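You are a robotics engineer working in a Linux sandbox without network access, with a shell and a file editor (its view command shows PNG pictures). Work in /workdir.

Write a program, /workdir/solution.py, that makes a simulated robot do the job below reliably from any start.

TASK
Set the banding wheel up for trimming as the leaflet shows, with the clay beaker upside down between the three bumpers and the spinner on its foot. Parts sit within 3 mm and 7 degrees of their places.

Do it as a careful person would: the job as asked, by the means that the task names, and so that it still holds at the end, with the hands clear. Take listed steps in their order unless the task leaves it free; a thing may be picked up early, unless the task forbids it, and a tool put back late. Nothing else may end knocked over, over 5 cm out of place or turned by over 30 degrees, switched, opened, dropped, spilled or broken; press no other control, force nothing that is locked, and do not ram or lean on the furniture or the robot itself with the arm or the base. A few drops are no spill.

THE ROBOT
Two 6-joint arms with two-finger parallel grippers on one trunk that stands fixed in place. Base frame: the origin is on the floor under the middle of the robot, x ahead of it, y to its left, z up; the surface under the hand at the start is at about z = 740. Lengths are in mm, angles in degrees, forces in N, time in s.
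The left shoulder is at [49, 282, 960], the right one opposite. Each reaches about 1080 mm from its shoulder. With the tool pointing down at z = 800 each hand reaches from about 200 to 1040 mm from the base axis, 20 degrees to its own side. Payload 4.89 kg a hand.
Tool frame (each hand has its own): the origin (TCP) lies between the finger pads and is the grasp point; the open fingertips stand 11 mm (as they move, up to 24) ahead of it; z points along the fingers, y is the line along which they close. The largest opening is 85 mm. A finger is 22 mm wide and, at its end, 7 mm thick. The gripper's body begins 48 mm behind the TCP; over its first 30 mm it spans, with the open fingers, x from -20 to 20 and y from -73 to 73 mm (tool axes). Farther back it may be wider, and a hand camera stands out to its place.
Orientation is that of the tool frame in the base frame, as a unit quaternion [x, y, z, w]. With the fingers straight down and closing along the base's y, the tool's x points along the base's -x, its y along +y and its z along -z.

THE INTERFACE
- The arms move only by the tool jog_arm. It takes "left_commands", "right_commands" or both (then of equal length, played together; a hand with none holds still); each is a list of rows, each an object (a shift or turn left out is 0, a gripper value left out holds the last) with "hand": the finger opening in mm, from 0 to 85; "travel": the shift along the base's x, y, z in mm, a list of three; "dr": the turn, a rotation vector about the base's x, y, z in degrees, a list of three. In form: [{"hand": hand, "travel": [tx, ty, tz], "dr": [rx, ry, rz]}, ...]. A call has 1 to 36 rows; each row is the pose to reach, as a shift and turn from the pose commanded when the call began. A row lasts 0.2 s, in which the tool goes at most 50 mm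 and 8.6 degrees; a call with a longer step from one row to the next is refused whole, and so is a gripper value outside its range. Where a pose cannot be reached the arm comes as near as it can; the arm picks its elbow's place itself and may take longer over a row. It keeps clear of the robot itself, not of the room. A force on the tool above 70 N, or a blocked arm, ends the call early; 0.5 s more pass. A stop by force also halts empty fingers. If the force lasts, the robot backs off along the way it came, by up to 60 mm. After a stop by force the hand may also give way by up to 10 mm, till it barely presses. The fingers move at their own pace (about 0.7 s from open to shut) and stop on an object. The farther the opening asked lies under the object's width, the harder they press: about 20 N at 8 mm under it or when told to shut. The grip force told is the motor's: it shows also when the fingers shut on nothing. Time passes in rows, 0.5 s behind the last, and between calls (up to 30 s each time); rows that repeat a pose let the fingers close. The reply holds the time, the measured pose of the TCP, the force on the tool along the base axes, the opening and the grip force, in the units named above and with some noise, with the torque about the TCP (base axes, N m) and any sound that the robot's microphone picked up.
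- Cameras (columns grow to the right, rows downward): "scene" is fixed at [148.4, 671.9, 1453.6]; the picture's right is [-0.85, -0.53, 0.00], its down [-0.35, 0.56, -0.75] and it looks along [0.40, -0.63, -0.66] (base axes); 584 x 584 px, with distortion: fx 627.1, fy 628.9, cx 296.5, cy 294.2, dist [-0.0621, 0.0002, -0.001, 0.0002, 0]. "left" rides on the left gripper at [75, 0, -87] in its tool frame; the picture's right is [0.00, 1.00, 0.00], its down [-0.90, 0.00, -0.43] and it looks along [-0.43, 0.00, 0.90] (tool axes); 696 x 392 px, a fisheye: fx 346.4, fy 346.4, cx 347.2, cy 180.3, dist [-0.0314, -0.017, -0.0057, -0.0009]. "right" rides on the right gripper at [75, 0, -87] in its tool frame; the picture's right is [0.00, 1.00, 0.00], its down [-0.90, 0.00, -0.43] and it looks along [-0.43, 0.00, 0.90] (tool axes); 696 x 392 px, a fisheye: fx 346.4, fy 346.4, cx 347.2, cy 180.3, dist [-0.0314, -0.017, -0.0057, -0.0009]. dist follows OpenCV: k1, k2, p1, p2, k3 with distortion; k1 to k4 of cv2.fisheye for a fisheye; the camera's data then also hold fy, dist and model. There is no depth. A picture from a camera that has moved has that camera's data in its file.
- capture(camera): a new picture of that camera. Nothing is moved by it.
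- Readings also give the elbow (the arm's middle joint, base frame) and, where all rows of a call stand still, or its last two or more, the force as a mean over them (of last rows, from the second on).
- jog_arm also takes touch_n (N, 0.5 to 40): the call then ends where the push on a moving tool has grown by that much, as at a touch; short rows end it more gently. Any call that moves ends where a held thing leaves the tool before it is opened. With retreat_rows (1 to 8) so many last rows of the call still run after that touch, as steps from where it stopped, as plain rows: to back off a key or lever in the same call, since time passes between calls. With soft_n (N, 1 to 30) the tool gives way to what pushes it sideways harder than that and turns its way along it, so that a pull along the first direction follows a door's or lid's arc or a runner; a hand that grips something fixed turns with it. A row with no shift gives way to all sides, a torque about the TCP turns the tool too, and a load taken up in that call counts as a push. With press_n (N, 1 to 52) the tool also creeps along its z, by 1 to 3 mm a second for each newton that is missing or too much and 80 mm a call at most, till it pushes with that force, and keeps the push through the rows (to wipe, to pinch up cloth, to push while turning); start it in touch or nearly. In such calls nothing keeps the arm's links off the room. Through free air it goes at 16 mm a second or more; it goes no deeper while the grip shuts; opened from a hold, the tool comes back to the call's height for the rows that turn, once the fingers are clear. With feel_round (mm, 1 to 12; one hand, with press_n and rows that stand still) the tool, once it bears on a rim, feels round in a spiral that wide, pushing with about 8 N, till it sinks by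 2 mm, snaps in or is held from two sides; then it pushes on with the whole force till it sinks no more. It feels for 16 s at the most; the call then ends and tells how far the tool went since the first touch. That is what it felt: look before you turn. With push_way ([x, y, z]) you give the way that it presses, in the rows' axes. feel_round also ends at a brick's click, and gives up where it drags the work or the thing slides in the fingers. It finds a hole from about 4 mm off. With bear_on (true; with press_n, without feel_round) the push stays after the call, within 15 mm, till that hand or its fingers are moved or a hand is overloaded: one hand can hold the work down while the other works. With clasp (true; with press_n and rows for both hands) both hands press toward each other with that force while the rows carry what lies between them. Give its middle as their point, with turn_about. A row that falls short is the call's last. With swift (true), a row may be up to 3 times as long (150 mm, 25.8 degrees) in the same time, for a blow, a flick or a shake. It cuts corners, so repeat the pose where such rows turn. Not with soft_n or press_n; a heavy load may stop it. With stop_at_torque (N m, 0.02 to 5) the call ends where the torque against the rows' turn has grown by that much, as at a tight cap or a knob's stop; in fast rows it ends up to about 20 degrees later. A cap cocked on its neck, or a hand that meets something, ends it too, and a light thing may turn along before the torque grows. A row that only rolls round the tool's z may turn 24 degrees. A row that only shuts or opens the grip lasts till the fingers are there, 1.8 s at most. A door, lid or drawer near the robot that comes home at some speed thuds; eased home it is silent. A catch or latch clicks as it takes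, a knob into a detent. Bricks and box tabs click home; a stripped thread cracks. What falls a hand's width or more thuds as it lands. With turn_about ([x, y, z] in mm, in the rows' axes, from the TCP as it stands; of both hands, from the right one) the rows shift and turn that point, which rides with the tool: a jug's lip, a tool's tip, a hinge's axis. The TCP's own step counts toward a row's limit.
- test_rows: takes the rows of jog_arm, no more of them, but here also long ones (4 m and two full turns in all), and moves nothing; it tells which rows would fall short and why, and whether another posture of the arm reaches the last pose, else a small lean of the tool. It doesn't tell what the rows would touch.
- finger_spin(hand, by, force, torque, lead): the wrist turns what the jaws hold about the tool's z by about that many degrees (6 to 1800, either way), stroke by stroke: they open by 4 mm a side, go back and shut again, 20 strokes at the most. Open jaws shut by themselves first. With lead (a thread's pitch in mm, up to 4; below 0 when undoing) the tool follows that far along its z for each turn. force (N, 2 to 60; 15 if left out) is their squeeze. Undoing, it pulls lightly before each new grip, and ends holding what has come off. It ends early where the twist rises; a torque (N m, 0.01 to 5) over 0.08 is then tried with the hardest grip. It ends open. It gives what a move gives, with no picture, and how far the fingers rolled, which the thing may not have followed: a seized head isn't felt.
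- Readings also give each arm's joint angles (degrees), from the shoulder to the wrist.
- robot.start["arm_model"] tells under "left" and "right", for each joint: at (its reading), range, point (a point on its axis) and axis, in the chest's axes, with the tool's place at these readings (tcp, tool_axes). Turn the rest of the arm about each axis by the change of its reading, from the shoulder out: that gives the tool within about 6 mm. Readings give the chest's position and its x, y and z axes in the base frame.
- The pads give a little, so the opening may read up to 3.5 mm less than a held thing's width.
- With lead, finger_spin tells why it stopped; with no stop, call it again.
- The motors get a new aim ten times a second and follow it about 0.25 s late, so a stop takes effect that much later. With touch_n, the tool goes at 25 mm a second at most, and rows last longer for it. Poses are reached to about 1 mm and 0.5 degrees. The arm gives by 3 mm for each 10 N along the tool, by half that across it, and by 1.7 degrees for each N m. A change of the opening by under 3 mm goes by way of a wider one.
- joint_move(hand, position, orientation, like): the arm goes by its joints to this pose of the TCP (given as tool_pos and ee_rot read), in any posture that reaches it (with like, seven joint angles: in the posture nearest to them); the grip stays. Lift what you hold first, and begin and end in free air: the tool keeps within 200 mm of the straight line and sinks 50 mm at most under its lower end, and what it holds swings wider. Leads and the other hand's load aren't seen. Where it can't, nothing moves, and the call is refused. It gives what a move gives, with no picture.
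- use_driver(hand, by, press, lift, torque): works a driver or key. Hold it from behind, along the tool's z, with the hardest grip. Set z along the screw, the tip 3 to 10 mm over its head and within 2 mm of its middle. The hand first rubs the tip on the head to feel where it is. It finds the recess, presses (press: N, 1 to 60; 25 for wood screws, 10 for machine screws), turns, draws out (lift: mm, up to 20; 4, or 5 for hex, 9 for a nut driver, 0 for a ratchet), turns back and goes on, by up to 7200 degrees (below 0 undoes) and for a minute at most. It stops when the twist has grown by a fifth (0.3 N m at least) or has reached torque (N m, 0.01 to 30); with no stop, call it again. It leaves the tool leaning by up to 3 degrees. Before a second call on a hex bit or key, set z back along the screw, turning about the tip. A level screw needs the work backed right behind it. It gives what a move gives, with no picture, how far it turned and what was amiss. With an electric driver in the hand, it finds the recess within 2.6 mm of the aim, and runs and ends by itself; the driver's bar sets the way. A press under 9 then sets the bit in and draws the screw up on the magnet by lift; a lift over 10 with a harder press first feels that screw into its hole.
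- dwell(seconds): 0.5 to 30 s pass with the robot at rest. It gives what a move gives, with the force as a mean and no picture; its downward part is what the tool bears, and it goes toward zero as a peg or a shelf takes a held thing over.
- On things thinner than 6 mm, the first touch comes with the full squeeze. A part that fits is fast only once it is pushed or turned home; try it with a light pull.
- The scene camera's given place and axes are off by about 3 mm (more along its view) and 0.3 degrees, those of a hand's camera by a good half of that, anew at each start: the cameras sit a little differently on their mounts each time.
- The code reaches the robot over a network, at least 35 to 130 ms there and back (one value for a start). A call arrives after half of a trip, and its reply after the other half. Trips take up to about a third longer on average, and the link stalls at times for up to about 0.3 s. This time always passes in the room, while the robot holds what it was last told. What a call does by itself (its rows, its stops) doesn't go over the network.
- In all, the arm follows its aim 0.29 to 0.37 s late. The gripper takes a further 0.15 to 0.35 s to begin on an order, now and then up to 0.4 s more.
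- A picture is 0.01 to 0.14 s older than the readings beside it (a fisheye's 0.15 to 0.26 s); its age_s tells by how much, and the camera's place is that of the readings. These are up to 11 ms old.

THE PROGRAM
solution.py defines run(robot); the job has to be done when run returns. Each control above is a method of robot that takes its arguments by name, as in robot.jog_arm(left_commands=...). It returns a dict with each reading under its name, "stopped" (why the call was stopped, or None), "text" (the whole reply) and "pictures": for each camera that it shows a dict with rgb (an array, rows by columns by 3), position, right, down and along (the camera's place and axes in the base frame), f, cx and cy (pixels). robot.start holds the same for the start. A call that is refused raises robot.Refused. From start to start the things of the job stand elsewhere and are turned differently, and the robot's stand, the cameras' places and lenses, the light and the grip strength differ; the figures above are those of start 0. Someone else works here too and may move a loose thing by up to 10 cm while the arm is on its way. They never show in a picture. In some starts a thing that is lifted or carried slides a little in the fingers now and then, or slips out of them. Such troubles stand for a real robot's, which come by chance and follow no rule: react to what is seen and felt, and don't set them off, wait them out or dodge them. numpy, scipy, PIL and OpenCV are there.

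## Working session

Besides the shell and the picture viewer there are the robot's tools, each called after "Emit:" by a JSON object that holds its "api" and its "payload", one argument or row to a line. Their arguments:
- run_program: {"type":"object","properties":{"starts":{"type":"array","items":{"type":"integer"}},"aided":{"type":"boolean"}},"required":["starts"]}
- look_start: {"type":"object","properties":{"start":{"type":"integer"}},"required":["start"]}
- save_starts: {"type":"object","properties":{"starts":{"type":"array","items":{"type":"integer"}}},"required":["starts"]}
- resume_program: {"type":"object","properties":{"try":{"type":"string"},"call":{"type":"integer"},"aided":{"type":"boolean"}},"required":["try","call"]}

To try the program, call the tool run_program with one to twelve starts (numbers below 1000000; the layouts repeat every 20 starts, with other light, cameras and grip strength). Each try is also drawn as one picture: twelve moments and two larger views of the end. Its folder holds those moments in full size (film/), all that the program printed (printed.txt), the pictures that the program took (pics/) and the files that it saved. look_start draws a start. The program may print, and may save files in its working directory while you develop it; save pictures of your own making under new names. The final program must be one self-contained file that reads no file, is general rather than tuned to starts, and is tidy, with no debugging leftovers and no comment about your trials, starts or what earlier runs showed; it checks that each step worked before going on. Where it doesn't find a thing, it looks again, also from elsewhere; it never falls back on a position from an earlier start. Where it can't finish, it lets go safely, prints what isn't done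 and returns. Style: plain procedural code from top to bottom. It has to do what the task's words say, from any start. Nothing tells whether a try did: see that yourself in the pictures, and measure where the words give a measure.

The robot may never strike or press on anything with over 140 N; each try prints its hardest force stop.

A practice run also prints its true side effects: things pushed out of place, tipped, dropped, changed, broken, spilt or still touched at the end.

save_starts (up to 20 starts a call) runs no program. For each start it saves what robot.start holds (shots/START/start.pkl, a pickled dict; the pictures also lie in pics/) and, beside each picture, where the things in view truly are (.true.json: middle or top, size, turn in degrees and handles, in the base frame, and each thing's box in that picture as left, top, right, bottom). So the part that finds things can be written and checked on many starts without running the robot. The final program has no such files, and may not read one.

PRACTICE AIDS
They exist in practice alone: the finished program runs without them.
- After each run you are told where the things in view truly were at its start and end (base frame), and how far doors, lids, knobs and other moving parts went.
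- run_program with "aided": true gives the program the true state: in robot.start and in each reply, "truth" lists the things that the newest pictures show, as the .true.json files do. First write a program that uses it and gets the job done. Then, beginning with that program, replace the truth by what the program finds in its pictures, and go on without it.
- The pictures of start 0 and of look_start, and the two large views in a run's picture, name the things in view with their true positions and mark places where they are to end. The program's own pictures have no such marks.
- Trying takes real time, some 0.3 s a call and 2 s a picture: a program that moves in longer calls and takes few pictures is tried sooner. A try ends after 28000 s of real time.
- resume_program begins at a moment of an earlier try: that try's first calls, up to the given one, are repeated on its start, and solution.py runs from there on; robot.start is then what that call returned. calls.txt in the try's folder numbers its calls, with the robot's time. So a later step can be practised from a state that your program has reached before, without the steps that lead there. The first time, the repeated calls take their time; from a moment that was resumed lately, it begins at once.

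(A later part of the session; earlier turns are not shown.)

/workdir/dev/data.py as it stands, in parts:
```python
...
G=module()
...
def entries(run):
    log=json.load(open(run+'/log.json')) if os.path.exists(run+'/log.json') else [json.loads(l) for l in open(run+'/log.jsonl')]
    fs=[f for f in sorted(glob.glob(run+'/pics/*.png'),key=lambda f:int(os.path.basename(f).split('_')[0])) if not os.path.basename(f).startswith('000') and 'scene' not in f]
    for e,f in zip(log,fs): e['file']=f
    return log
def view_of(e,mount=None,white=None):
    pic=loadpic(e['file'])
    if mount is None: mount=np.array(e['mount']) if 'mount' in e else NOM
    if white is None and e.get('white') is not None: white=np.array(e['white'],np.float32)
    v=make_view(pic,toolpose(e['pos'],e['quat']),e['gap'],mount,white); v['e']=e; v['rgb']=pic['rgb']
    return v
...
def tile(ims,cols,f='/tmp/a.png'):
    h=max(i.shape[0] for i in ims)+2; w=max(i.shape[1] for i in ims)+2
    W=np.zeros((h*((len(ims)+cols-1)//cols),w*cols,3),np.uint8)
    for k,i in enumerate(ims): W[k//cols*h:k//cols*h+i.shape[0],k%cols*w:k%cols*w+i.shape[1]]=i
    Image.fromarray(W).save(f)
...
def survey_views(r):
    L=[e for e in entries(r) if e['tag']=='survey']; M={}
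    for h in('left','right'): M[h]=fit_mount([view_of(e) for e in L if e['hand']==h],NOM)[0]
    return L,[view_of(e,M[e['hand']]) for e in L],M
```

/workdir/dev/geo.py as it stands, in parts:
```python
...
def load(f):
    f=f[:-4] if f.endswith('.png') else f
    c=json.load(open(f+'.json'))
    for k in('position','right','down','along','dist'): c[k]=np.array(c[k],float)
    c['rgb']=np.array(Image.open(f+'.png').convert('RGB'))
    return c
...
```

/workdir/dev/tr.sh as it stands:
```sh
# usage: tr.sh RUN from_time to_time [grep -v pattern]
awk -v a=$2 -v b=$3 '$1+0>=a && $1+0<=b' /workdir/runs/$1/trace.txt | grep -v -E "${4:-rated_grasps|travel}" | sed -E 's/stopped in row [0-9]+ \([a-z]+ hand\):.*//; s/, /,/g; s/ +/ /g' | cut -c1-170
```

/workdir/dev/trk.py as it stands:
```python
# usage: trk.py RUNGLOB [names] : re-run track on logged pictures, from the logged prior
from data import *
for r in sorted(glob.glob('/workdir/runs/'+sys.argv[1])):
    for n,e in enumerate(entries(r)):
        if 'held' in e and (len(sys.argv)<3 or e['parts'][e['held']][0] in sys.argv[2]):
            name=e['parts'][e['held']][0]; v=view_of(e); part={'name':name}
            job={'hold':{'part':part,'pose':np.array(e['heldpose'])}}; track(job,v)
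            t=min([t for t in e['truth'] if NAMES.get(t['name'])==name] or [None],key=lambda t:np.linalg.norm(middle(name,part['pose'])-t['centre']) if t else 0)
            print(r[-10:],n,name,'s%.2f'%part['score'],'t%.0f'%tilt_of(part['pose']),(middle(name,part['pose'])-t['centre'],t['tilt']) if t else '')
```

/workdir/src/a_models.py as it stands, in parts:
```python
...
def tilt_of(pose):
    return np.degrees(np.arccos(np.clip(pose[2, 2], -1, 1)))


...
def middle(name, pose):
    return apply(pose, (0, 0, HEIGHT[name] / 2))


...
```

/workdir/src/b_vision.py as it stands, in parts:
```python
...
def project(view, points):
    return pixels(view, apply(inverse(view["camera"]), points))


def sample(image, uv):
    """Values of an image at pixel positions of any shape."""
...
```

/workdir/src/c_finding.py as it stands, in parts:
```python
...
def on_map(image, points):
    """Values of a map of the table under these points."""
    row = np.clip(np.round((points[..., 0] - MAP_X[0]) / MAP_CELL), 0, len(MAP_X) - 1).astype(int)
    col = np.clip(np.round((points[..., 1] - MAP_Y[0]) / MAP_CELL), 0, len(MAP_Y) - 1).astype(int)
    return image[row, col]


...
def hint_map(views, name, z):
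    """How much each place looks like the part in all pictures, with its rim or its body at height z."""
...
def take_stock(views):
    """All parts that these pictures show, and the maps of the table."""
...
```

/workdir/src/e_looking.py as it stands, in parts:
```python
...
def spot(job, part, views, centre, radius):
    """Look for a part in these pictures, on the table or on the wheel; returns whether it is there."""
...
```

Emit:
{"api": "run_program", "payload": {
  "starts": [0,3,4],
  "aided": true
}}

```text
start 0: the program ran to its end; ended at 575 s after 380 calls; force stops 0; side effects: none; picture: runs/016_start0/film.png
truly, at the start (base frame, mm): wheel stand middle [563.0, -33.0, 781.0], turned -97.0 degrees; splash pan middle [358.0, 119.0, 768.0], turned -179.0 degrees; thrust bearing middle [689.0, -409.0, 746.0], turned -60.0 degrees; banding wheel head middle [343.0, -128.0, 756.0], turned 168.0 degrees; wheel bat middle [476.0, -400.0, 763.0], turned -73.0 degrees; bat pin middle [690.0, -180.0, 758.0], turned -90.0 degrees; centring post middle [784.0, -266.0, 761.0], turned 36.0 degrees; rubber bumper middle [729.0, -16.0, 748.0], turned -137.0 degrees; bat pin middle [704.0, -65.0, 752.0], turned 172.0 degrees; centring post middle [821.0, -316.0, 761.0], turned 159.0 degrees; rubber bumper middle [743.0, 319.0, 748.0], turned 149.0 degrees; bat pin middle [690.0, -250.0, 758.0], turned -90.0 degrees; centring post middle [739.0, -129.0, 761.0], turned -66.0 degrees; rubber bumper middle [624.0, 326.0, 748.0], turned -88.0 degrees; clay beaker middle [558.0, 367.0, 773.0], turned -77.0 degrees; trimming spinner middle [568.0, 267.0, 747.0], turned -132.0 degrees
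truly, at the end (base frame, mm): splash pan middle [562.0, -34.0, 788.0], turned 166.0 degrees; banding wheel head middle [563.0, -33.0, 818.0], turned 179.0 degrees; wheel bat middle [562.0, -34.0, 839.0], turned -61.0 degrees; bat pin middle [618.0, -3.0, 837.0], turned -69.0 degrees; centring post middle [525.0, -55.0, 856.0], turned 67.0 degrees; rubber bumper middle [563.0, 10.0, 866.0], turned -63.0 degrees; bat pin middle [509.0, -2.0, 837.0], turned 51.0 degrees; centring post middle [599.0, -56.0, 856.0], turned -171.0 degrees; rubber bumper middle [525.0, -55.0, 866.0], turned 121.0 degrees; bat pin middle [562.0, -97.0, 837.0], turned -74.0 degrees; centring post middle [563.0, 10.0, 856.0], turned -126.0 degrees; rubber bumper middle [599.0, -55.0, 866.0], turned -118.0 degrees; clay beaker middle [562.0, -34.0, 877.0], turned -123.0 degrees; trimming spinner middle [562.0, -35.0, 913.0], turned -162.0 degrees; bat rest middle [476.0, -400.0, 749.0], turned -73.0 degrees
The wheel is set up.

start 3: the program ran to its end; ended at 979 s after 574 calls; force stops 1, the hardest at 70 N; side effects: none; picture: runs/016_start3/film.png
truly, at the start (base frame, mm): wheel stand middle [572.0, -35.0, 781.0], turned -107.0 degrees; splash pan middle [586.0, 173.0, 768.0], turned -89.0 degrees; thrust bearing middle [807.0, -310.0, 761.0], turned -180.0 degrees; banding wheel head middle [544.0, -235.0, 756.0], turned 71.0 degrees; wheel bat middle [614.0, -463.0, 763.0], turned -82.0 degrees; bat pin middle [726.0, -99.0, 752.0], turned -8.0 degrees; centring post middle [866.0, -361.0, 761.0], turned 149.0 degrees; rubber bumper middle [754.0, 40.0, 748.0], turned 33.0 degrees; bat pin middle [770.0, -228.0, 758.0], turned -91.0 degrees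; centring post middle [799.0, -44.0, 761.0], turned -158.0 degrees; rubber bumper middle [833.0, 213.0, 748.0], turned -113.0 degrees; bat pin middle [769.0, -263.0, 758.0], turned -91.0 degrees; centring post middle [835.0, -142.0, 761.0], turned -172.0 degrees; rubber bumper middle [840.0, 289.0, 748.0], turned -110.0 degrees; clay beaker middle [538.0, 381.0, 773.0], turned -102.0 degrees; trimming spinner middle [641.0, 346.0, 747.0], turned -143.0 degrees
truly, at the end (base frame, mm): splash pan middle [571.0, -36.0, 788.0], turned -106.0 degrees; banding wheel head middle [572.0, -36.0, 818.0], turned 123.0 degrees; wheel bat middle [609.0, -5.0, 847.0], turned -39.0 degrees; bat pin middle [568.0, 27.0, 837.0], turned -8.0 degrees; centring post middle [658.0, -179.0, 747.0], turned 8.0 degrees; rubber bumper middle [754.0, 40.0, 748.0], turned 33.0 degrees; bat pin middle [631.0, -64.0, 841.0], turned -162.0 degrees; centring post middle [764.0, 59.0, 747.0], turned -132.0 degrees; rubber bumper middle [833.0, 213.0, 748.0], turned -113.0 degrees; bat pin middle [520.0, -70.0, 838.0], turned -58.0 degrees; centring post middle [704.0, -23.0, 747.0], turned 95.0 degrees; rubber bumper middle [840.0, 289.0, 748.0], turned -110.0 degrees; clay beaker middle [538.0, 381.0, 773.0], turned -102.0 degrees; trimming spinner middle [641.0, 346.0, 747.0], turned -143.0 degrees; bat rest middle [614.0, -463.0, 749.0], turned -81.0 degrees
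Trying again: the bearing slipped out of the fingers
Trying again: the bat slipped out of the fingers
Trying again: the bat does not go into its seat
Trying again: the post slipped out of the fingers
Trying again: the post cannot be made out from close by
Trying again: the post cannot be made out from close by
Trying again: the right hand did not get where it was sent: stopped in row 3 (right hand): the force on the tool passed its limit at 70 N (the readings are from after the stop); the commanded pose is now the measured one
Trying again: the post is not where it was
Trying again: the post does not stay upright
Not done: post, bumper, bumper, bumper, beaker, spinner

start 4: the program ran to its end; ended at 481 s after 301 calls; force stops 0; side effects: none; picture: runs/016_start4/film.png
truly, at the start (base frame, mm): wheel stand middle [690.0, -48.0, 781.0], turned -43.0 degrees; splash pan middle [633.0, 180.0, 768.0], turned -96.0 degrees; thrust bearing middle [823.0, -386.0, 746.0], turned -85.0 degrees; banding wheel head middle [579.0, -238.0, 756.0], turned -89.0 degrees; wheel bat middle [625.0, -483.0, 763.0], turned -75.0 degrees; bat pin middle [827.0, -132.0, 758.0], turned -90.0 degrees; centring post middle [827.0, 86.0, 761.0], turned 111.0 degrees; rubber bumper middle [847.0, 8.0, 748.0], turned -90.0 degrees; bat pin middle [827.0, -167.0, 758.0], turned -90.0 degrees; centring post middle [845.0, -30.0, 761.0], turned -74.0 degrees; rubber bumper middle [905.0, 320.0, 748.0], turned -15.0 degrees; bat pin middle [827.0, -202.0, 758.0], turned -90.0 degrees; centring post middle [716.0, -172.0, 761.0], turned -125.0 degrees; rubber bumper middle [850.0, 380.0, 748.0], turned -107.0 degrees; clay beaker middle [578.0, 365.0, 773.0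], turned -102.0 degrees; trimming spinner middle [689.0, 359.0, 747.0], turned -62.0 degrees
truly, at the end (base frame, mm): splash pan middle [689.0, -48.0, 788.0], turned -110.0 degrees; banding wheel head middle [690.0, -48.0, 818.0], turned -74.0 degrees; wheel bat middle [691.0, -48.0, 839.0], turned -74.0 degrees; bat pin middle [675.0, -109.0, 837.0], turned -178.0 degrees; centring post middle [702.0, -6.0, 856.0], turned 97.0 degrees; rubber bumper middle [649.0, -59.0, 866.0], turned 1.0 degrees; bat pin middle [751.0, -31.0, 837.0], turned -150.0 degrees; centring post middle [649.0, -59.0, 856.0], turned -119.0 degrees; rubber bumper middle [721.0, -78.0, 866.0], turned -44.0 degrees; bat pin middle [645.0, -4.0, 837.0], turned -60.0 degrees; centring post middle [721.0, -78.0, 856.0], turned 146.0 degrees; rubber bumper middle [702.0, -6.0, 866.0], turned -136.0 degrees; clay beaker middle [690.0, -47.0, 877.0], turned -161.0 degrees; trimming spinner middle [690.0, -48.0, 913.0], turned -91.0 degrees; bat rest middle [625.0, -483.0, 749.0], turned -75.0 degrees
The wheel is set up.
```

```bash
cd /workdir; grep -E "========|!!" runs/016_start3/trace.txt | cut -c1-120; grep track: runs/016_start3/trace.txt | sed -E 's/, /,/g; s/ +/ /g; s/@\[[^]]*\]//; s/track: //' | cut -c1-130
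```

```text
  33.6  fit_part ======== pan cpu 15
  98.8  fit_part ======== bearing cpu 16
 120.1      !! move RuntimeError('the bearing slipped out of the fingers')
 124.4  fit_part ======== bearing cpu 16
 175.4  fit_part ======== head cpu 18
 204.8  fit_part ======== pin cpu 19
 228.5  fit_part ======== pin cpu 20
 256.8  fit_part ======== pin cpu 20
 280.4  fit_part ======== bat cpu 21
 300.6      !! move RuntimeError('the bat slipped out of the fingers')
 304.6  fit_part ======== bat cpu 21
 383.6    !! insert RuntimeError('the bat does not go into its seat')
 399.3  fit_part ======== bat cpu 24
 442.2  fit_part ======== post cpu 24
 473.3  fit_part ======== post cpu 25
 508.0  fit_part ======== post cpu 26
 526.8      !! move RuntimeError('the post slipped out of the fingers')
 530.6  fit_part ======== post cpu 26
 697.1    !! inspect RuntimeError('the post cannot be made out from close by')
 704.1  fit_part ======== post cpu 74
 764.2    !! inspect RuntimeError('the post cannot be made out from close by')
 771.1  fit_part ======== post cpu 98
 811.6     !! move RuntimeError('the right hand did not get where it was sent: stopped in row 3 (right hand): the force 
 814.0  fit_part ======== post cpu 112
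 835.2    !! pick RuntimeError('the post is not where it was')
 837.7  fit_part ======== post cpu 117
 971.2   !! fit_part RuntimeError('the post does not stay upright')
 79.2 #17 pan t1 s0.58 ERR[-0.0,-0.1,-0.1] T0 in hand [0.39,-0.07,32.9] axis [0.4,0.2] gap 41.3
 82.4 #18 pan t1 s0.90 ERR[-0.2,-0.4,-0.5] T0 in hand [0.25,-0.04,32.87] axis [0.6,0.2] gap 41.3
 117.8 #22 bearing t0 s0.83 ERR[0.5,0.4,-0.1] T0 in hand [0.23,-0.11,26.65] axis [-0.6,0.2] gap 31.8
 155.6 #30 bearing t1 s0.87 ERR[0.1,-0.2,-0.1] T0 in hand [-0.11,-0.01,26.15] axis [-0.6,-0.1] gap 30.8
 159.5 #31 bearing t1 s0.89 ERR[0.2,0.6,0.5] T1 in hand [-0.09,-0.1,26.19] axis [-1.1,-0.1] gap 30.8
 191.2 #37 head t0 s0.88 ERR[0.1,-0.6,0.5] T0 dyaw0.1 in hand [-11.75,0.16,40.67] axis [-0.1,-0.3] gap 53.6
 194.4 #38 head t0 s0.91 ERR[-0.5,0.3,0.3] T0 dyaw0.0 in hand [-11.73,0.12,40.57] axis [-0.1,-0.3] gap 53.6
 216.7 #42 pin t0 s0.49 ERR[0.1,0.4,0.4] T0 in hand [-0.21,-0.01,35.71] axis [0.3,-0.2] gap 12.1
 220.1 #43 pin t0 s0.37 ERR[-0.0,0.5,0.3] T0 in hand [-0.19,-0.01,35.71] axis [0.5,-0.3] gap 12.1
 240.9 #47 pin t0 s0.48 ERR[-0.4,0.6,-0.3] T0 in hand [-0.22,-0.15,37.2] axis [-0.0,0.3] gap 11.5
 244.5 #48 pin t0 s0.47 ERR[0.1,-0.1,-0.6] T0 in hand [-0.25,-0.06,37.2] axis [0.2,0.2] gap 11.5
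 268.5 #53 pin t0 s0.56 ERR[-0.6,0.1,0.3] T0 in hand [0.82,-0.03,36.2] axis [-0.2,0.4] gap 11.8
 272.4 #54 pin t0 s0.44 ERR[0.1,0.1,0.5] T0 in hand [0.47,-0.12,36.19] axis [-0.1,0.4] gap 11.8
 298.4 #59 bat t0 s0.84 ERR[0.4,-0.1,0.2] T0 dyaw0.2 in hand [1.08,48.28,19.98] axis [-0.1,-0.1] gap 59.7
 343.0 #69 bat t0 s0.71 ERR[-0.4,-0.4,0.1] T0 dyaw0.3 in hand [-1.0,-48.19,19.72] axis [0.3,0.3] gap 59.8
 347.7 #70 bat t0 s0.91 ERR[0.2,-0.1,-0.5] T0 dyaw0.2 in hand [-1.2,-48.41,19.83] axis [0.4,0.3] gap 59.8
 355.2 #71 bat t0 s0.93 ERR[0.4,-0.4,-0.6] T0 dyaw0.2 in hand [-1.22,-48.43,19.88] axis [0.4,0.3] gap 59.8
 361.3 #72 bat t0 s0.93 ERR[0.2,0.6,-0.3] T0 dyaw-0.4 in hand [-1.22,-48.44,19.91] axis [0.4,0.3] gap 59.8
 370.0 #73 bat t0 s0.93 ERR[0.1,-0.1,-0.0] T0 dyaw-0.4 in hand [-1.21,-48.44,19.92] axis [0.4,0.3] gap 59.8
 378.8 #74 bat t1 s0.94 ERR[0.7,-0.1,-0.7] T1 dyaw-0.0 in hand [-1.17,-48.51,19.81] axis [-0.5,0.5] gap 59.8
 391.0 #75 bat t0 s0.73 ERR[-0.1,-0.2,-0.3] T0 dyaw0.0 in hand [-1.05,-48.33,19.63] axis [-0.4,0.6] gap 59.8
 423.5 #80 bat t0 s0.69 ERR[-0.3,-0.2,-0.2] T0 dyaw-0.2 in hand [-0.11,47.88,20.84] axis [0.2,0.1] gap 60.4
 427.1 #81 bat t0 s0.92 ERR[-0.1,0.5,0.3] T0 dyaw0.3 in hand [-0.29,48.03,20.96] axis [0.3,0.1] gap 60.4
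 455.7 #85 post t0 s0.74 ERR[-0.0,0.1,-0.1] T0 in hand [0.16,-0.07,36.6] axis [0.5,-0.2] gap 13.9
 461.1 #86 post t0 s0.63 ERR[0.1,-0.1,-0.2] T0 in hand [0.12,-0.05,36.6] axis [0.7,-0.2] gap 13.9
 494.2 #90 post t0 s0.63 ERR[-0.0,-0.3,0.5] T0 in hand [-0.11,-0.02,36.59] axis [0.4,0.1] gap 14.0
 499.5 #91 post t0 s0.71 ERR[0.3,-0.2,0.3] T0 in hand [-0.18,-0.01,36.59] axis [0.5,0.1] gap 14.0
 523.2 #96 post t0 s0.74 ERR[-0.0,-0.4,-0.7] T0 in hand [0.3,-0.06,37.29] axis [0.0,-0.1] gap 14.3
 882.8 #157 post t90 s0.81 ERR[0.2,0.5,-0.6] T90 in hand [15.03,-0.13,19.92] axis [-57.3,0.4] gap 14.1
 887.0 #158 post t90 s0.86 ERR[-0.6,1.0,-0.1] T90 in hand [15.03,-0.15,19.89] axis [-57.3,0.4] gap 14.1
 917.4 #164 post t90 s0.81 ERR[-0.3,0.5,0.4] T90 in hand [15.5,0.1,19.28] axis [-57.3,-0.3] gap 13.4
 920.8 #165 post t90 s0.85 ERR[0.7,0.2,0.2] T90 in hand [15.49,0.09,19.23] axis [-57.3,-0.3] gap 13.4
 939.3 #169 post t90 s0.87 ERR[0.5,0.0,-0.1] T90 in hand [16.45,-0.03,18.88] axis [-57.3,-0.1] gap 13.5
 942.7 #170 post t90 s0.86 ERR[0.2,0.6,0.4] T90 in hand [16.42,-0.02,18.84] axis [-57.3,-0.1] gap 13.5
 960.0 #174 post t90 s0.88 ERR[-0.5,0.0,-0.4] T90 in hand [15.72,-0.07,17.88] axis [-57.3,0.1] gap 13.7
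 963.3 #175 post t90 s0.87 ERR[0.4,0.1,0.9] T90 in hand [16.03,-0.12,17.74] axis [-57.3,0.1] gap 13.7
```

```bash
cd /workdir && bash dev/tr.sh 016_start3 117 145 "rated" | head -16; echo ...; bash dev/tr.sh 016_start3 298 460 "rated|travel|let_go|insert $|pick:|track" | head -52
```

```text
 117.8 track: #22 bearing@[806.5,-309.6,784.9] t0 s0.83 ERR[0.5,0.4,-0.1] T0 in hand [0.23,-0.11,26.65] axis [-0.6,0.2] gap 31.8
 117.8 pick: bearing@[806.5,-309.6,784.9] t0 s0.83 ERR[0.5,0.4,-0.1] T0
 117.8 insert 
 117.8 travel right [571.0,-36.0,866.0] roll 5 lean 1
 120.1 !! move RuntimeError('the bearing slipped out of the fingers')
 120.1 recover 
 124.4 fit_part ======== bearing cpu 16
 124.4 inspect bearing@[725.2,-217.0,843.0] t0 s0.00 ERR[-80.8,93.0,58.0] T0
 124.4 search bearing@[725.2,-217.0,843.0] t0 s0.00 ERR[-80.8,93.0,58.0] T0
 124.4 travel right [701.0,-193.0,983.0] roll -52 lean 0
 128.1 travel right [691.0,-220.0,983.0] roll 0 lean 0
 130.9 travel right [706.0,-245.0,983.0] roll 52 lean 0
 133.8 spot: #25 True bearing@[794.9,-292.1,761.0] t0 s0.86 ERR[-0.1,-0.1,0.0] T0
 133.8 search: bearing@[794.9,-292.1,761.0] t0 s0.86 ERR[-0.1,-0.1,0.0] T0
 133.8 travel right [800.0,-297.0,880.0] roll -45 lean 0
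 140.1 travel right [800.0,-287.0,880.0] roll 45 lean 0
...
 300.6 !! move RuntimeError('the bat slipped out of the fingers')
 300.6 recover 
 304.6 fit_part ======== bat cpu 21
 304.6 inspect bat@[603.8,-367.5,869.8] t0 s0.00 ERR[-9.2,94.5,83.8] T0 dyaw16.7
 304.6 search bat@[603.8,-367.5,869.8] t0 s0.00 ERR[-9.2,94.5,83.8] T0 dyaw16.7
 314.0 spot: #62 True bat@[614.0,-486.0,763.0] t0 s0.91 ERR[0.0,0.0,0.0] T0 dyaw-0.1
 314.0 search: bat@[614.0,-486.0,763.0] t0 s0.91 ERR[0.0,0.0,0.0] T0 dyaw-0.1
 322.9 spot: #64 True bat@[614.0,-485.6,763.0] t0 s0.90 ERR[0.0,0.4,0.0] T0 dyaw-0.2
 322.9 inspect: bat@[614.0,-485.6,763.0] t0 s0.90 ERR[0.0,0.4,0.0] T0 dyaw-0.2
 328.0 confirm: #65 True head@[572.4,-35.4,818.0] t0 s0.88 ERR[-0.6,-0.4,0.0] T0 dyaw2.4
 328.0 pick bat@[614.0,-485.6,763.0] t0 s0.90 ERR[0.0,0.4,0.0] T0 dyaw-0.2
 333.8 confirm: #66 True bat@[614.4,-485.7,763.0] t0 s0.83 ERR[0.4,0.3,0.0] T0 dyaw-0.2
 335.2 confirm: #67 True bat@[614.3,-485.5,763.0] t0 s0.85 ERR[0.3,0.5,0.0] T0 dyaw-0.2
 337.5 move: touch=6 -> False at [630.0,-441.6,779.4] foot F[0.4,-0.5,-0.2] gap 76.8 
 337.5 confirm: #68 True bat@[614.4,-485.7,763.0] t0 s0.82 ERR[0.4,0.3,0.0] T0 dyaw-0.1
 338.9 align: [0.43,-0.35,0.34] aim [629.26,-440.36,758.14]
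 351.9 align: [-0.14,0.09,0.21] aim [572.42,-35.44,853.0]
 353.3 move: touch=4 -> True at [529.0,-16.3,869.9] foot [572.88,-36.67,849.97] F[0.6,-0.3,-0.3] gap 59.8 
 358.2 align: [0.05,-0.2,0.2] aim [572.42,-35.44,853.0]
 359.6 move: touch=4 -> True at [528.8,-15.6,869.7] foot [572.82,-35.75,849.74] F[0.6,-0.7,0.8] gap 59.8 
 366.9 align: [-0.3,-0.83,0.53] aim [571.77,-36.57,853.0]
 368.3 move: touch=4 -> True at [527.4,-16.0,869.9] foot [571.37,-36.14,849.77] F[-0.6,-0.3,-0.2] gap 59.8 
 375.6 align: [-0.47,0.9,-0.77] aim [573.72,-35.44,853.0]
 377.1 move: touch=4 -> True at [530.3,-15.2,869.6] foot [574.1,-35.83,849.57] F[0.0,-0.7,-0.9] gap 59.8 
 380.4 align: [0.14,0.25,-0.08] aim [571.77,-34.32,853.0]
 381.9 move: touch=4 -> True at [528.1,-13.8,869.9] foot [572.16,-33.7,849.66] F[-0.3,0.4,-0.4] gap 59.8 
 383.6 !! insert RuntimeError('the bat does not go into its seat')
 383.6 recover 
 385.7 set_down 
 394.9 move: touch=2.5 -> True at [562.6,229.7,759.7] foot [599.91,199.25,739.64] F[0.4,-0.6,-0.5] gap 59.8 
 399.3 confirm: #76 True bat@[599.8,199.2,745.0] t0 s0.88 ERR[-0.2,0.2,0.0] T0 dyaw-0.1
 399.3 fit_part ======== bat cpu 24
 412.2 confirm: #77 True head@[572.1,-35.3,818.0] t0 s0.92 ERR[-0.9,-0.3,0.0] T0 dyaw-1.9
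 412.2 pick bat@[599.8,199.2,745.0] t0 s0.88 ERR[-0.2,0.2,0.0] T0 dyaw-0.1
 417.2 confirm: #78 True bat@[599.8,199.5,745.0] t0 s0.89 ERR[-0.2,0.5,0.0] T0 dyaw-0.1
 419.4 move: touch=6 -> False at [591.4,151.8,760.5] foot F[0.5,-0.1,0.1] gap 77.1 
 419.4 confirm: #79 True bat@[600.0,199.6,745.0] t0 s0.76 ERR[-0.0,0.6,0.0] T0 dyaw-0.2
 419.4 align: [0.22,0.77,-0.36] aim [591.54,152.62,740.14]
 432.7 align: [0.54,-0.64,-0.42] aim [572.05,-35.29,853.0]
 434.6 move: touch=4 -> True at [571.6,-83.2,864.1] foot [571.71,-35.05,843.42] F[1.1,0.9,-0.1] gap 60.4 
 436.9 move: touch=10 -> False at [571.6,-83.8,853.2] foot [571.83,-35.65,832.53] F[-0.7,-1.3,6.3] gap 60.4 
 442.2 confirm: #82 True bat@[571.2,-35.9,839.0] t0 s0.86 ERR[0.2,0.1,0.0] T0 dyaw0.3
 442.2 fit_part ======== post cpu 24
 442.2 pick post@[798.6,-44.9,761.5] t0 s0.89 ERR[-0.4,-0.9,0.5] T0
 447.6 confirm: #83 True post@[798.8,-44.3,761.5] t0 s0.86 ERR[-0.2,-0.3,0.5] T0
 450.9 move: touch=6 -> False at [797.1,-45.3,776.9] foot F[0.1,0.1,0.6] gap 32.0 
 450.9 confirm: #84 True post@[798.8,-44.3,761.5] t0 s0.81 ERR[-0.2,-0.3,0.5] T0
 452.3 align: [-0.18,0.52,-0.12] aim [798.78,-44.31,756.48]
```

View /workdir/runs/016_start3/film.png

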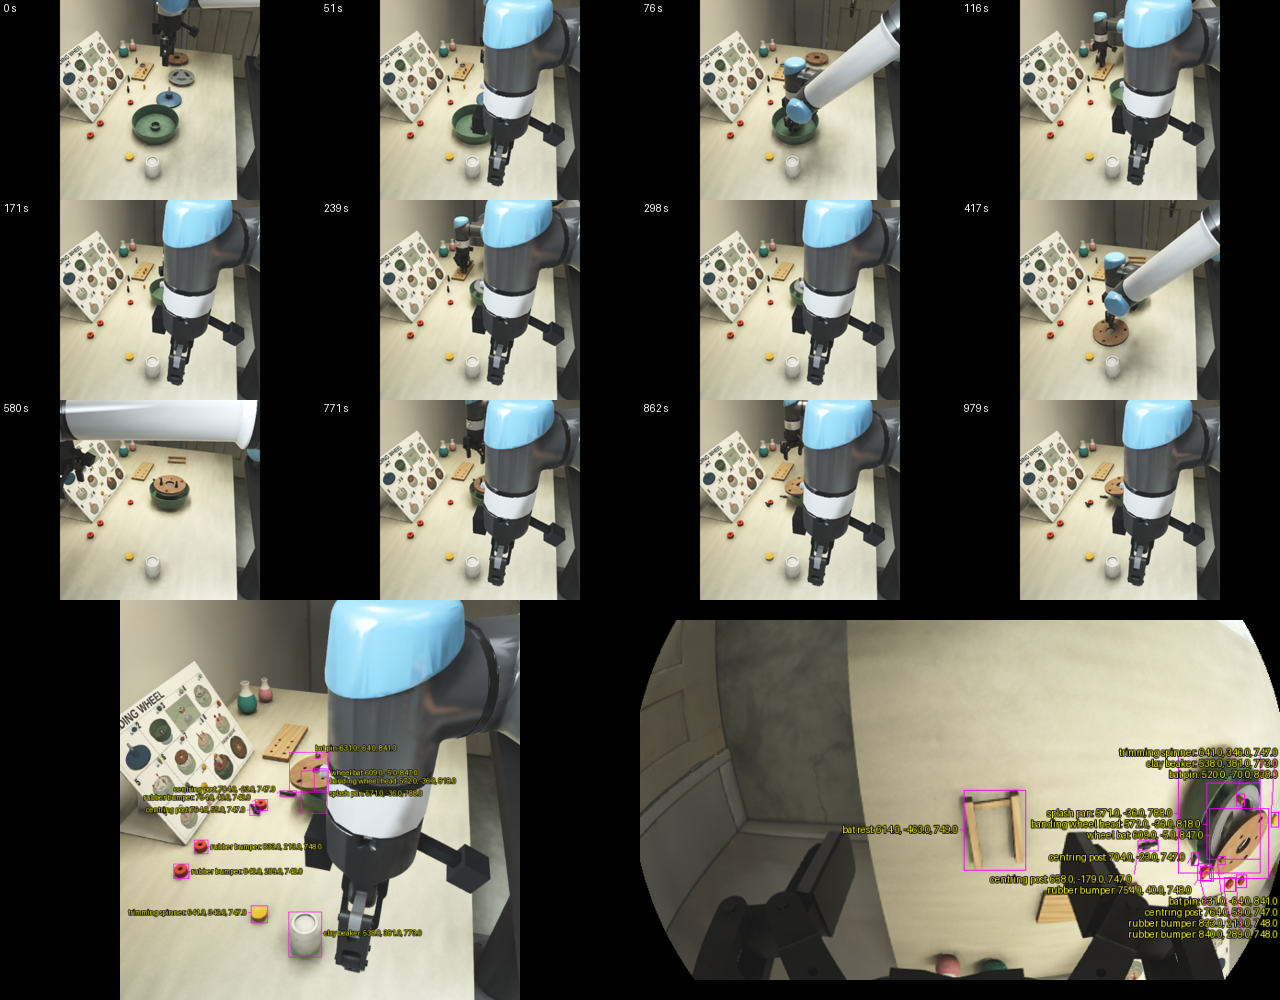

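```bash
cd /workdir && bash dev/tr.sh 016_start3 523 830 "travel|let_go|insert $|pick:|track|search:|inspect:" | head -34; echo ...;  bash dev/tr.sh 016_start3 811 812 "xxx"; bash dev/tr.sh 016_start3 790 811 "rated|spot|inspect"; bash dev/tr.sh 016_start3 868 940 "confirm|align|move|let_go|track|pick" | head -24
```

```text
 526.8 !! move RuntimeError('the post slipped out of the fingers')
 526.8 recover 
 530.6 fit_part ======== post cpu 26
 530.6 inspect post@[642.5,-146.6,880.6] t0 s0.00 ERR[34.5,-131.6,24.6] T0
 530.6 search post@[642.5,-146.6,880.6] t0 s0.00 ERR[34.5,-131.6,24.6] T0
 539.8 spot: #99 False post@[642.5,-146.6,880.6] t0 s0.00 ERR[34.5,-131.6,24.6] T0
 589.1 spot: #111 True post@[546.4,-47.2,784.5] t0 s0.64 ERR[12.4,-33.2,-71.5] T0
 609.7 spot: #113 False post@[546.4,-47.2,784.5] t0 s0.64 ERR[12.4,-33.2,-71.5] T0
 609.7 search post@[546.4,-47.2,784.5] t0 s0.00 ERR[12.4,-33.2,-71.5] T0
 623.3 spot: #116 False post@[546.4,-47.2,784.5] t0 s0.00 ERR[12.4,-33.2,-71.5] T0
 675.5 spot: #128 True post@[545.3,-46.3,784.5] t0 s0.64 ERR[11.3,-32.3,-71.5] T0
 697.1 spot: #130 False post@[545.3,-46.3,784.5] t0 s0.64 ERR[11.3,-32.3,-71.5] T0
 697.1 !! inspect RuntimeError('the post cannot be made out from close by')
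 697.1 recover 
 704.1 fit_part ======== post cpu 74
 704.1 inspect post@[545.3,-46.3,784.5] t0 s0.00 ERR[11.3,-32.3,-71.5] T0
 704.1 search post@[545.3,-46.3,784.5] t0 s0.00 ERR[11.3,-32.3,-71.5] T0
 713.7 spot: #133 True post@[704.6,31.0,747.0] t90 s0.44 ERR[96.6,46.0,-109.0] T0
 732.7 spot: #135 False post@[704.6,31.0,747.0] t90 s0.44 ERR[96.6,46.0,-109.0] T0
 732.7 search post@[704.6,31.0,747.0] t90 s0.00 ERR[96.6,46.0,-109.0] T0
 743.6 spot: #138 True post@[652.0,-98.0,770.0] t90 s0.49 ERR[-37.0,82.0,23.0] T90
 764.2 spot: #140 False post@[652.0,-98.0,770.0] t90 s0.49 ERR[-37.0,82.0,23.0] T90
 764.2 !! inspect RuntimeError('the post cannot be made out from close by')
 764.2 recover 
 771.1 fit_part ======== post cpu 98
 771.1 inspect post@[652.0,-98.0,770.0] t90 s0.00 ERR[-37.0,82.0,23.0] T90
 771.1 search post@[652.0,-98.0,770.0] t90 s0.00 ERR[-37.0,82.0,23.0] T90
 780.7 spot: #143 True post@[666.7,-52.2,770.0] t90 s0.54 ERR[58.7,-37.2,-86.0] T0
 800.3 spot: #145 True post@[667.7,-55.9,770.0] t90 s0.72 ERR[59.7,-40.9,-86.0] T0
 800.3 rated_grasps: post [(69.2,'r',0),(75.7,'l',0)]
 800.3 pick post@[667.7,-55.9,770.0] t90 s0.72 ERR[59.7,-40.9,-86.0] T0
 800.3 rated_grasps: post [(53.6,'r',0),(55.8,'r',1)]
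 810.3 confirm: #146 True post@[664.2,-51.6,770.0] t90 s0.48 ERR[-39.8,-28.6,23.0] T90
 811.6 !! move RuntimeError('the right hand did not get where it was sent: 
...
 811.6 !! move RuntimeError('the right hand did not get where it was sent: 
 811.6 recover 
 794.2 travel right [671.0,-43.0,880.0] roll 44 lean 0
 800.3 pick post@[667.7,-55.9,770.0] t90 s0.72 ERR[59.7,-40.9,-86.0] T0
 800.3 travel right [669.0,-51.0,819.0] roll 53 lean 0
 810.3 confirm: #146 True post@[664.2,-51.6,770.0] t90 s0.48 ERR[-39.8,-28.6,23.0] T90
 882.8 set_down {'lying': True}
 882.8 travel right [657.0,-185.0,792.0] roll 88 lean 2
 895.1 inspect post@[657.1,-178.7,747.0] t90 s0.86 ERR[8.1,2.3,0.0] T90
 895.1 travel right [665.0,-184.0,857.0] roll -44 lean 0
 900.9 travel right [663.0,-171.0,857.0] roll 44 lean 0
 906.3 spot: #161 True post@[648.5,-181.4,747.0] t90 s0.72 ERR[-0.5,-0.4,0.0] T90
 906.3 inspect: post@[648.5,-181.4,747.0] t90 s0.72 ERR[-0.5,-0.4,0.0] T90
 906.3 rated_grasps: post [(66.7,'r',0),(75.2,'l',0)]
 906.3 rated_grasps: post [(2.6,'r',1),(14.1,'l',1)]
 906.3 travel right [649.0,-187.0,796.0] roll 88 lean 0
 917.4 set_down {'lying': True}
 917.4 travel right [659.0,-185.0,791.0] roll 89 lean 2
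 929.1 rated_grasps: post [(66.6,'r',0),(75.1,'l',0)]
 929.1 rated_grasps: post [(2.7,'r',1),(14.1,'l',1)]
 929.1 travel right [657.0,-184.0,796.0] roll 89 lean 0
 939.3 set_down {'lying': True}
 939.3 travel right [658.0,-184.0,791.0] roll 89 lean 0
```

```bash
cd /workdir/dev && python3 - <<'EOF'
from data import *
L=entries('/workdir/runs/016_start3')
for n in (97,98,99,101,102,103,104,105,136,138): print(n,L[n]['clock'],[(t['centre'],t['tilt']) for t in L[n]['truth'] if 'post' in t['name']])
tile([np.array(Image.open(L[n]['file']))[::-1,::-1] for n in (97,99,136,145)],2)
EOF
```

```text
97 534.2 [([689.0, -180.0, 747.0], 90), ([534.0, -14.0, 856.0], 0), ([608.0, -15.0, 856.0], 0)]
98 537.0 [([689.0, -180.0, 747.0], 90), ([534.0, -14.0, 856.0], 0), ([608.0, -15.0, 856.0], 0)]
99 539.8 [([689.0, -180.0, 747.0], 90), ([534.0, -14.0, 856.0], 0), ([608.0, -15.0, 856.0], 0)]
101 552.9 [([689.0, -180.0, 747.0], 90), ([534.0, -14.0, 856.0], 0), ([608.0, -15.0, 856.0], 0)]
102 556.6 [([689.0, -180.0, 747.0], 90), ([534.0, -14.0, 856.0], 0), ([608.0, -15.0, 856.0], 0)]
103 559.2 [([689.0, -180.0, 747.0], 90), ([534.0, -14.0, 856.0], 0), ([608.0, -15.0, 856.0], 0)]
104 562.9 [([689.0, -180.0, 747.0], 90), ([534.0, -14.0, 856.0], 0), ([608.0, -15.0, 856.0], 0)]
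105 566.6 [([689.0, -180.0, 747.0], 90), ([534.0, -14.0, 856.0], 0), ([608.0, -15.0, 856.0], 0)]
136 737.8 [([689.0, -180.0, 747.0], 90), ([534.0, -14.0, 856.0], 0), ([608.0, -15.0, 856.0], 0)]
138 743.6 [([689.0, -180.0, 747.0], 90), ([534.0, -14.0, 856.0], 0), ([608.0, -15.0, 856.0], 0)]
```

View /tmp/a.png

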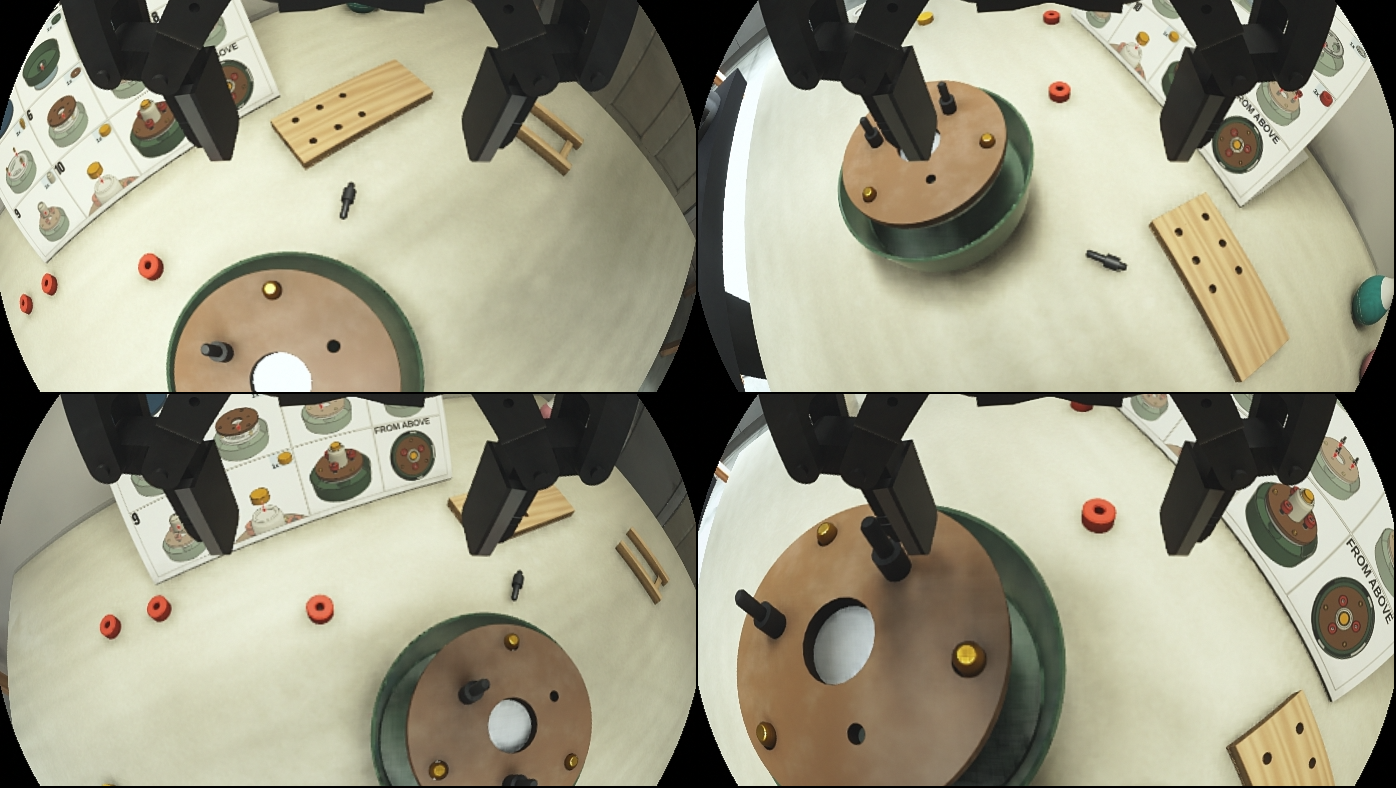

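```bash
cd /workdir/dev && cat >> data.py <<'EOF'
def job_at(run,n):
    run='/workdir/runs/'+run; L=entries(run); f=run+'/maps.pkl'
    if not os.path.exists(f): pickle.dump(take_stock(survey_views(run)[1][:12])[1],open(f,'wb'))
    e=L[n]
    return L,{'maps':pickle.load(open(f,'rb')),'hand':e['hand'],'hold':None,'parts':[dict(name=p[0],pose=np.array(p[1]),score=p[2],done=p[3]) for p in e['parts']]}
def verbose_locate():
    f=G['locate']
    def g(views,name,place,levels,others=()):
        p,s=f(views,name,place,levels,others); print('   locate',place,levels,'->',None if p is None else (middle(name,p).round(1),round(tilt_of(p))),round(s,2)); return p,s
    G['locate']=g
EOF
cat > t.py <<'EOF'
from data import *
L,job=job_at('016_start3',97); verbose_locate()
part=[p for p in job['parts'] if p['score']==0][0]
V=[view_of(L[n]) for n in (97,98,99)]
print(spot(job,part,V,middle('post',part['pose']),190), on_map(job['maps']['tall'],np.array([689,-180,0])))
h=hint_map(V,'post',747); print(on_map(h,np.array([689,-180,0])))
print([ (np.log(sample(v['light'],project(v,np.array([[689.,-180,747]]))))/2) for v in V])
EOF
python3 t.py
```

```text
   locate [ 688. -184.  747.] [740.0, 755.0] -> (array([ 688.8, -180.8,  747. ]), 90) 0.34
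   locate [ 698. -194.  747.] [740.0, 755.0] -> (array([ 688.8, -180.8,  747. ]), 90) 0.34
   locate [680. -58. 762.] [740.0, 755.0] -> (array([675.2, -62.6, 767.5]), 0) 0.07
   locate [672. -70. 773.] [740.0, 755.0] -> (array([675.2, -62.6, 767.5]), 0) 0.07
   locate [692. -30. 747.] [740.0, 755.0] -> (array([686.6, -38.2, 762. ]), 90) 0.08
   locate [496. -60. 770.] [np.float64(763.0)] -> (array([501.1, -67.3, 784.5]), 0) 0.26
   locate [ 594. -134.  770.] [np.float64(763.0)] -> (array([ 595. , -135.1,  770. ]), 90) 0.24
   locate [498. -74. 781.] [np.float64(763.0)] -> (array([496., -66., 770.]), 90) 0.29
   locate [ 580. -136.  781.] [np.float64(763.0)] -> (array([ 581.3, -133.4,  770. ]), 90) 0.25
   locate [480. -54. 781.] [np.float64(763.0)] -> (array([491.7, -56.7, 770. ]), 90) 0.22
   locate [534.  -2. 841.] [np.float64(834.0)] -> (array([534.2, -13.5, 855.5]), 0) 0.87
   locate [612.  -4. 841.] [np.float64(834.0)] -> (array([608.2, -15. , 855.5]), 0) 0.91
   locate [642. -74. 852.] [np.float64(834.0)] -> (array([640.9, -68.2, 841. ]), 90) 0.14
   locate [632. -88. 852.] [np.float64(834.0)] -> (array([630.9, -95.8, 841. ]), 90) 0.11
   locate [648. -60. 841.] [np.float64(834.0)] -> (array([641.1, -66.4, 841. ]), 90) 0.16
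   locate [534. -28. 862.] [np.float64(844.0)] -> (array([534.3, -20.2, 865.5]), 0) 0.42
   locate [642. -76. 851.] [np.float64(844.0)] -> (array([641. , -74.3, 851. ]), 90) 0.09
   locate [534.  -2. 851.] [np.float64(844.0)] -> (array([536.3,  -4.5, 851. ]), 90) 0.08
   locate [504. -84. 851.] [np.float64(844.0)] -> (array([507.2, -96.2, 865.5]), 0) 0.22
   locate [634. -88. 851.] [np.float64(844.0)] -> (array([631.2, -95.5, 851. ]), 90) 0.11
False False
0.6267304
[array([[-1.  , -1.01, -0.92]], dtype=float32), array([[-0.9 , -0.9 , -0.83]], dtype=float32), array([[-0.64, -0.62, -0.53]], dtype=float32)]
```

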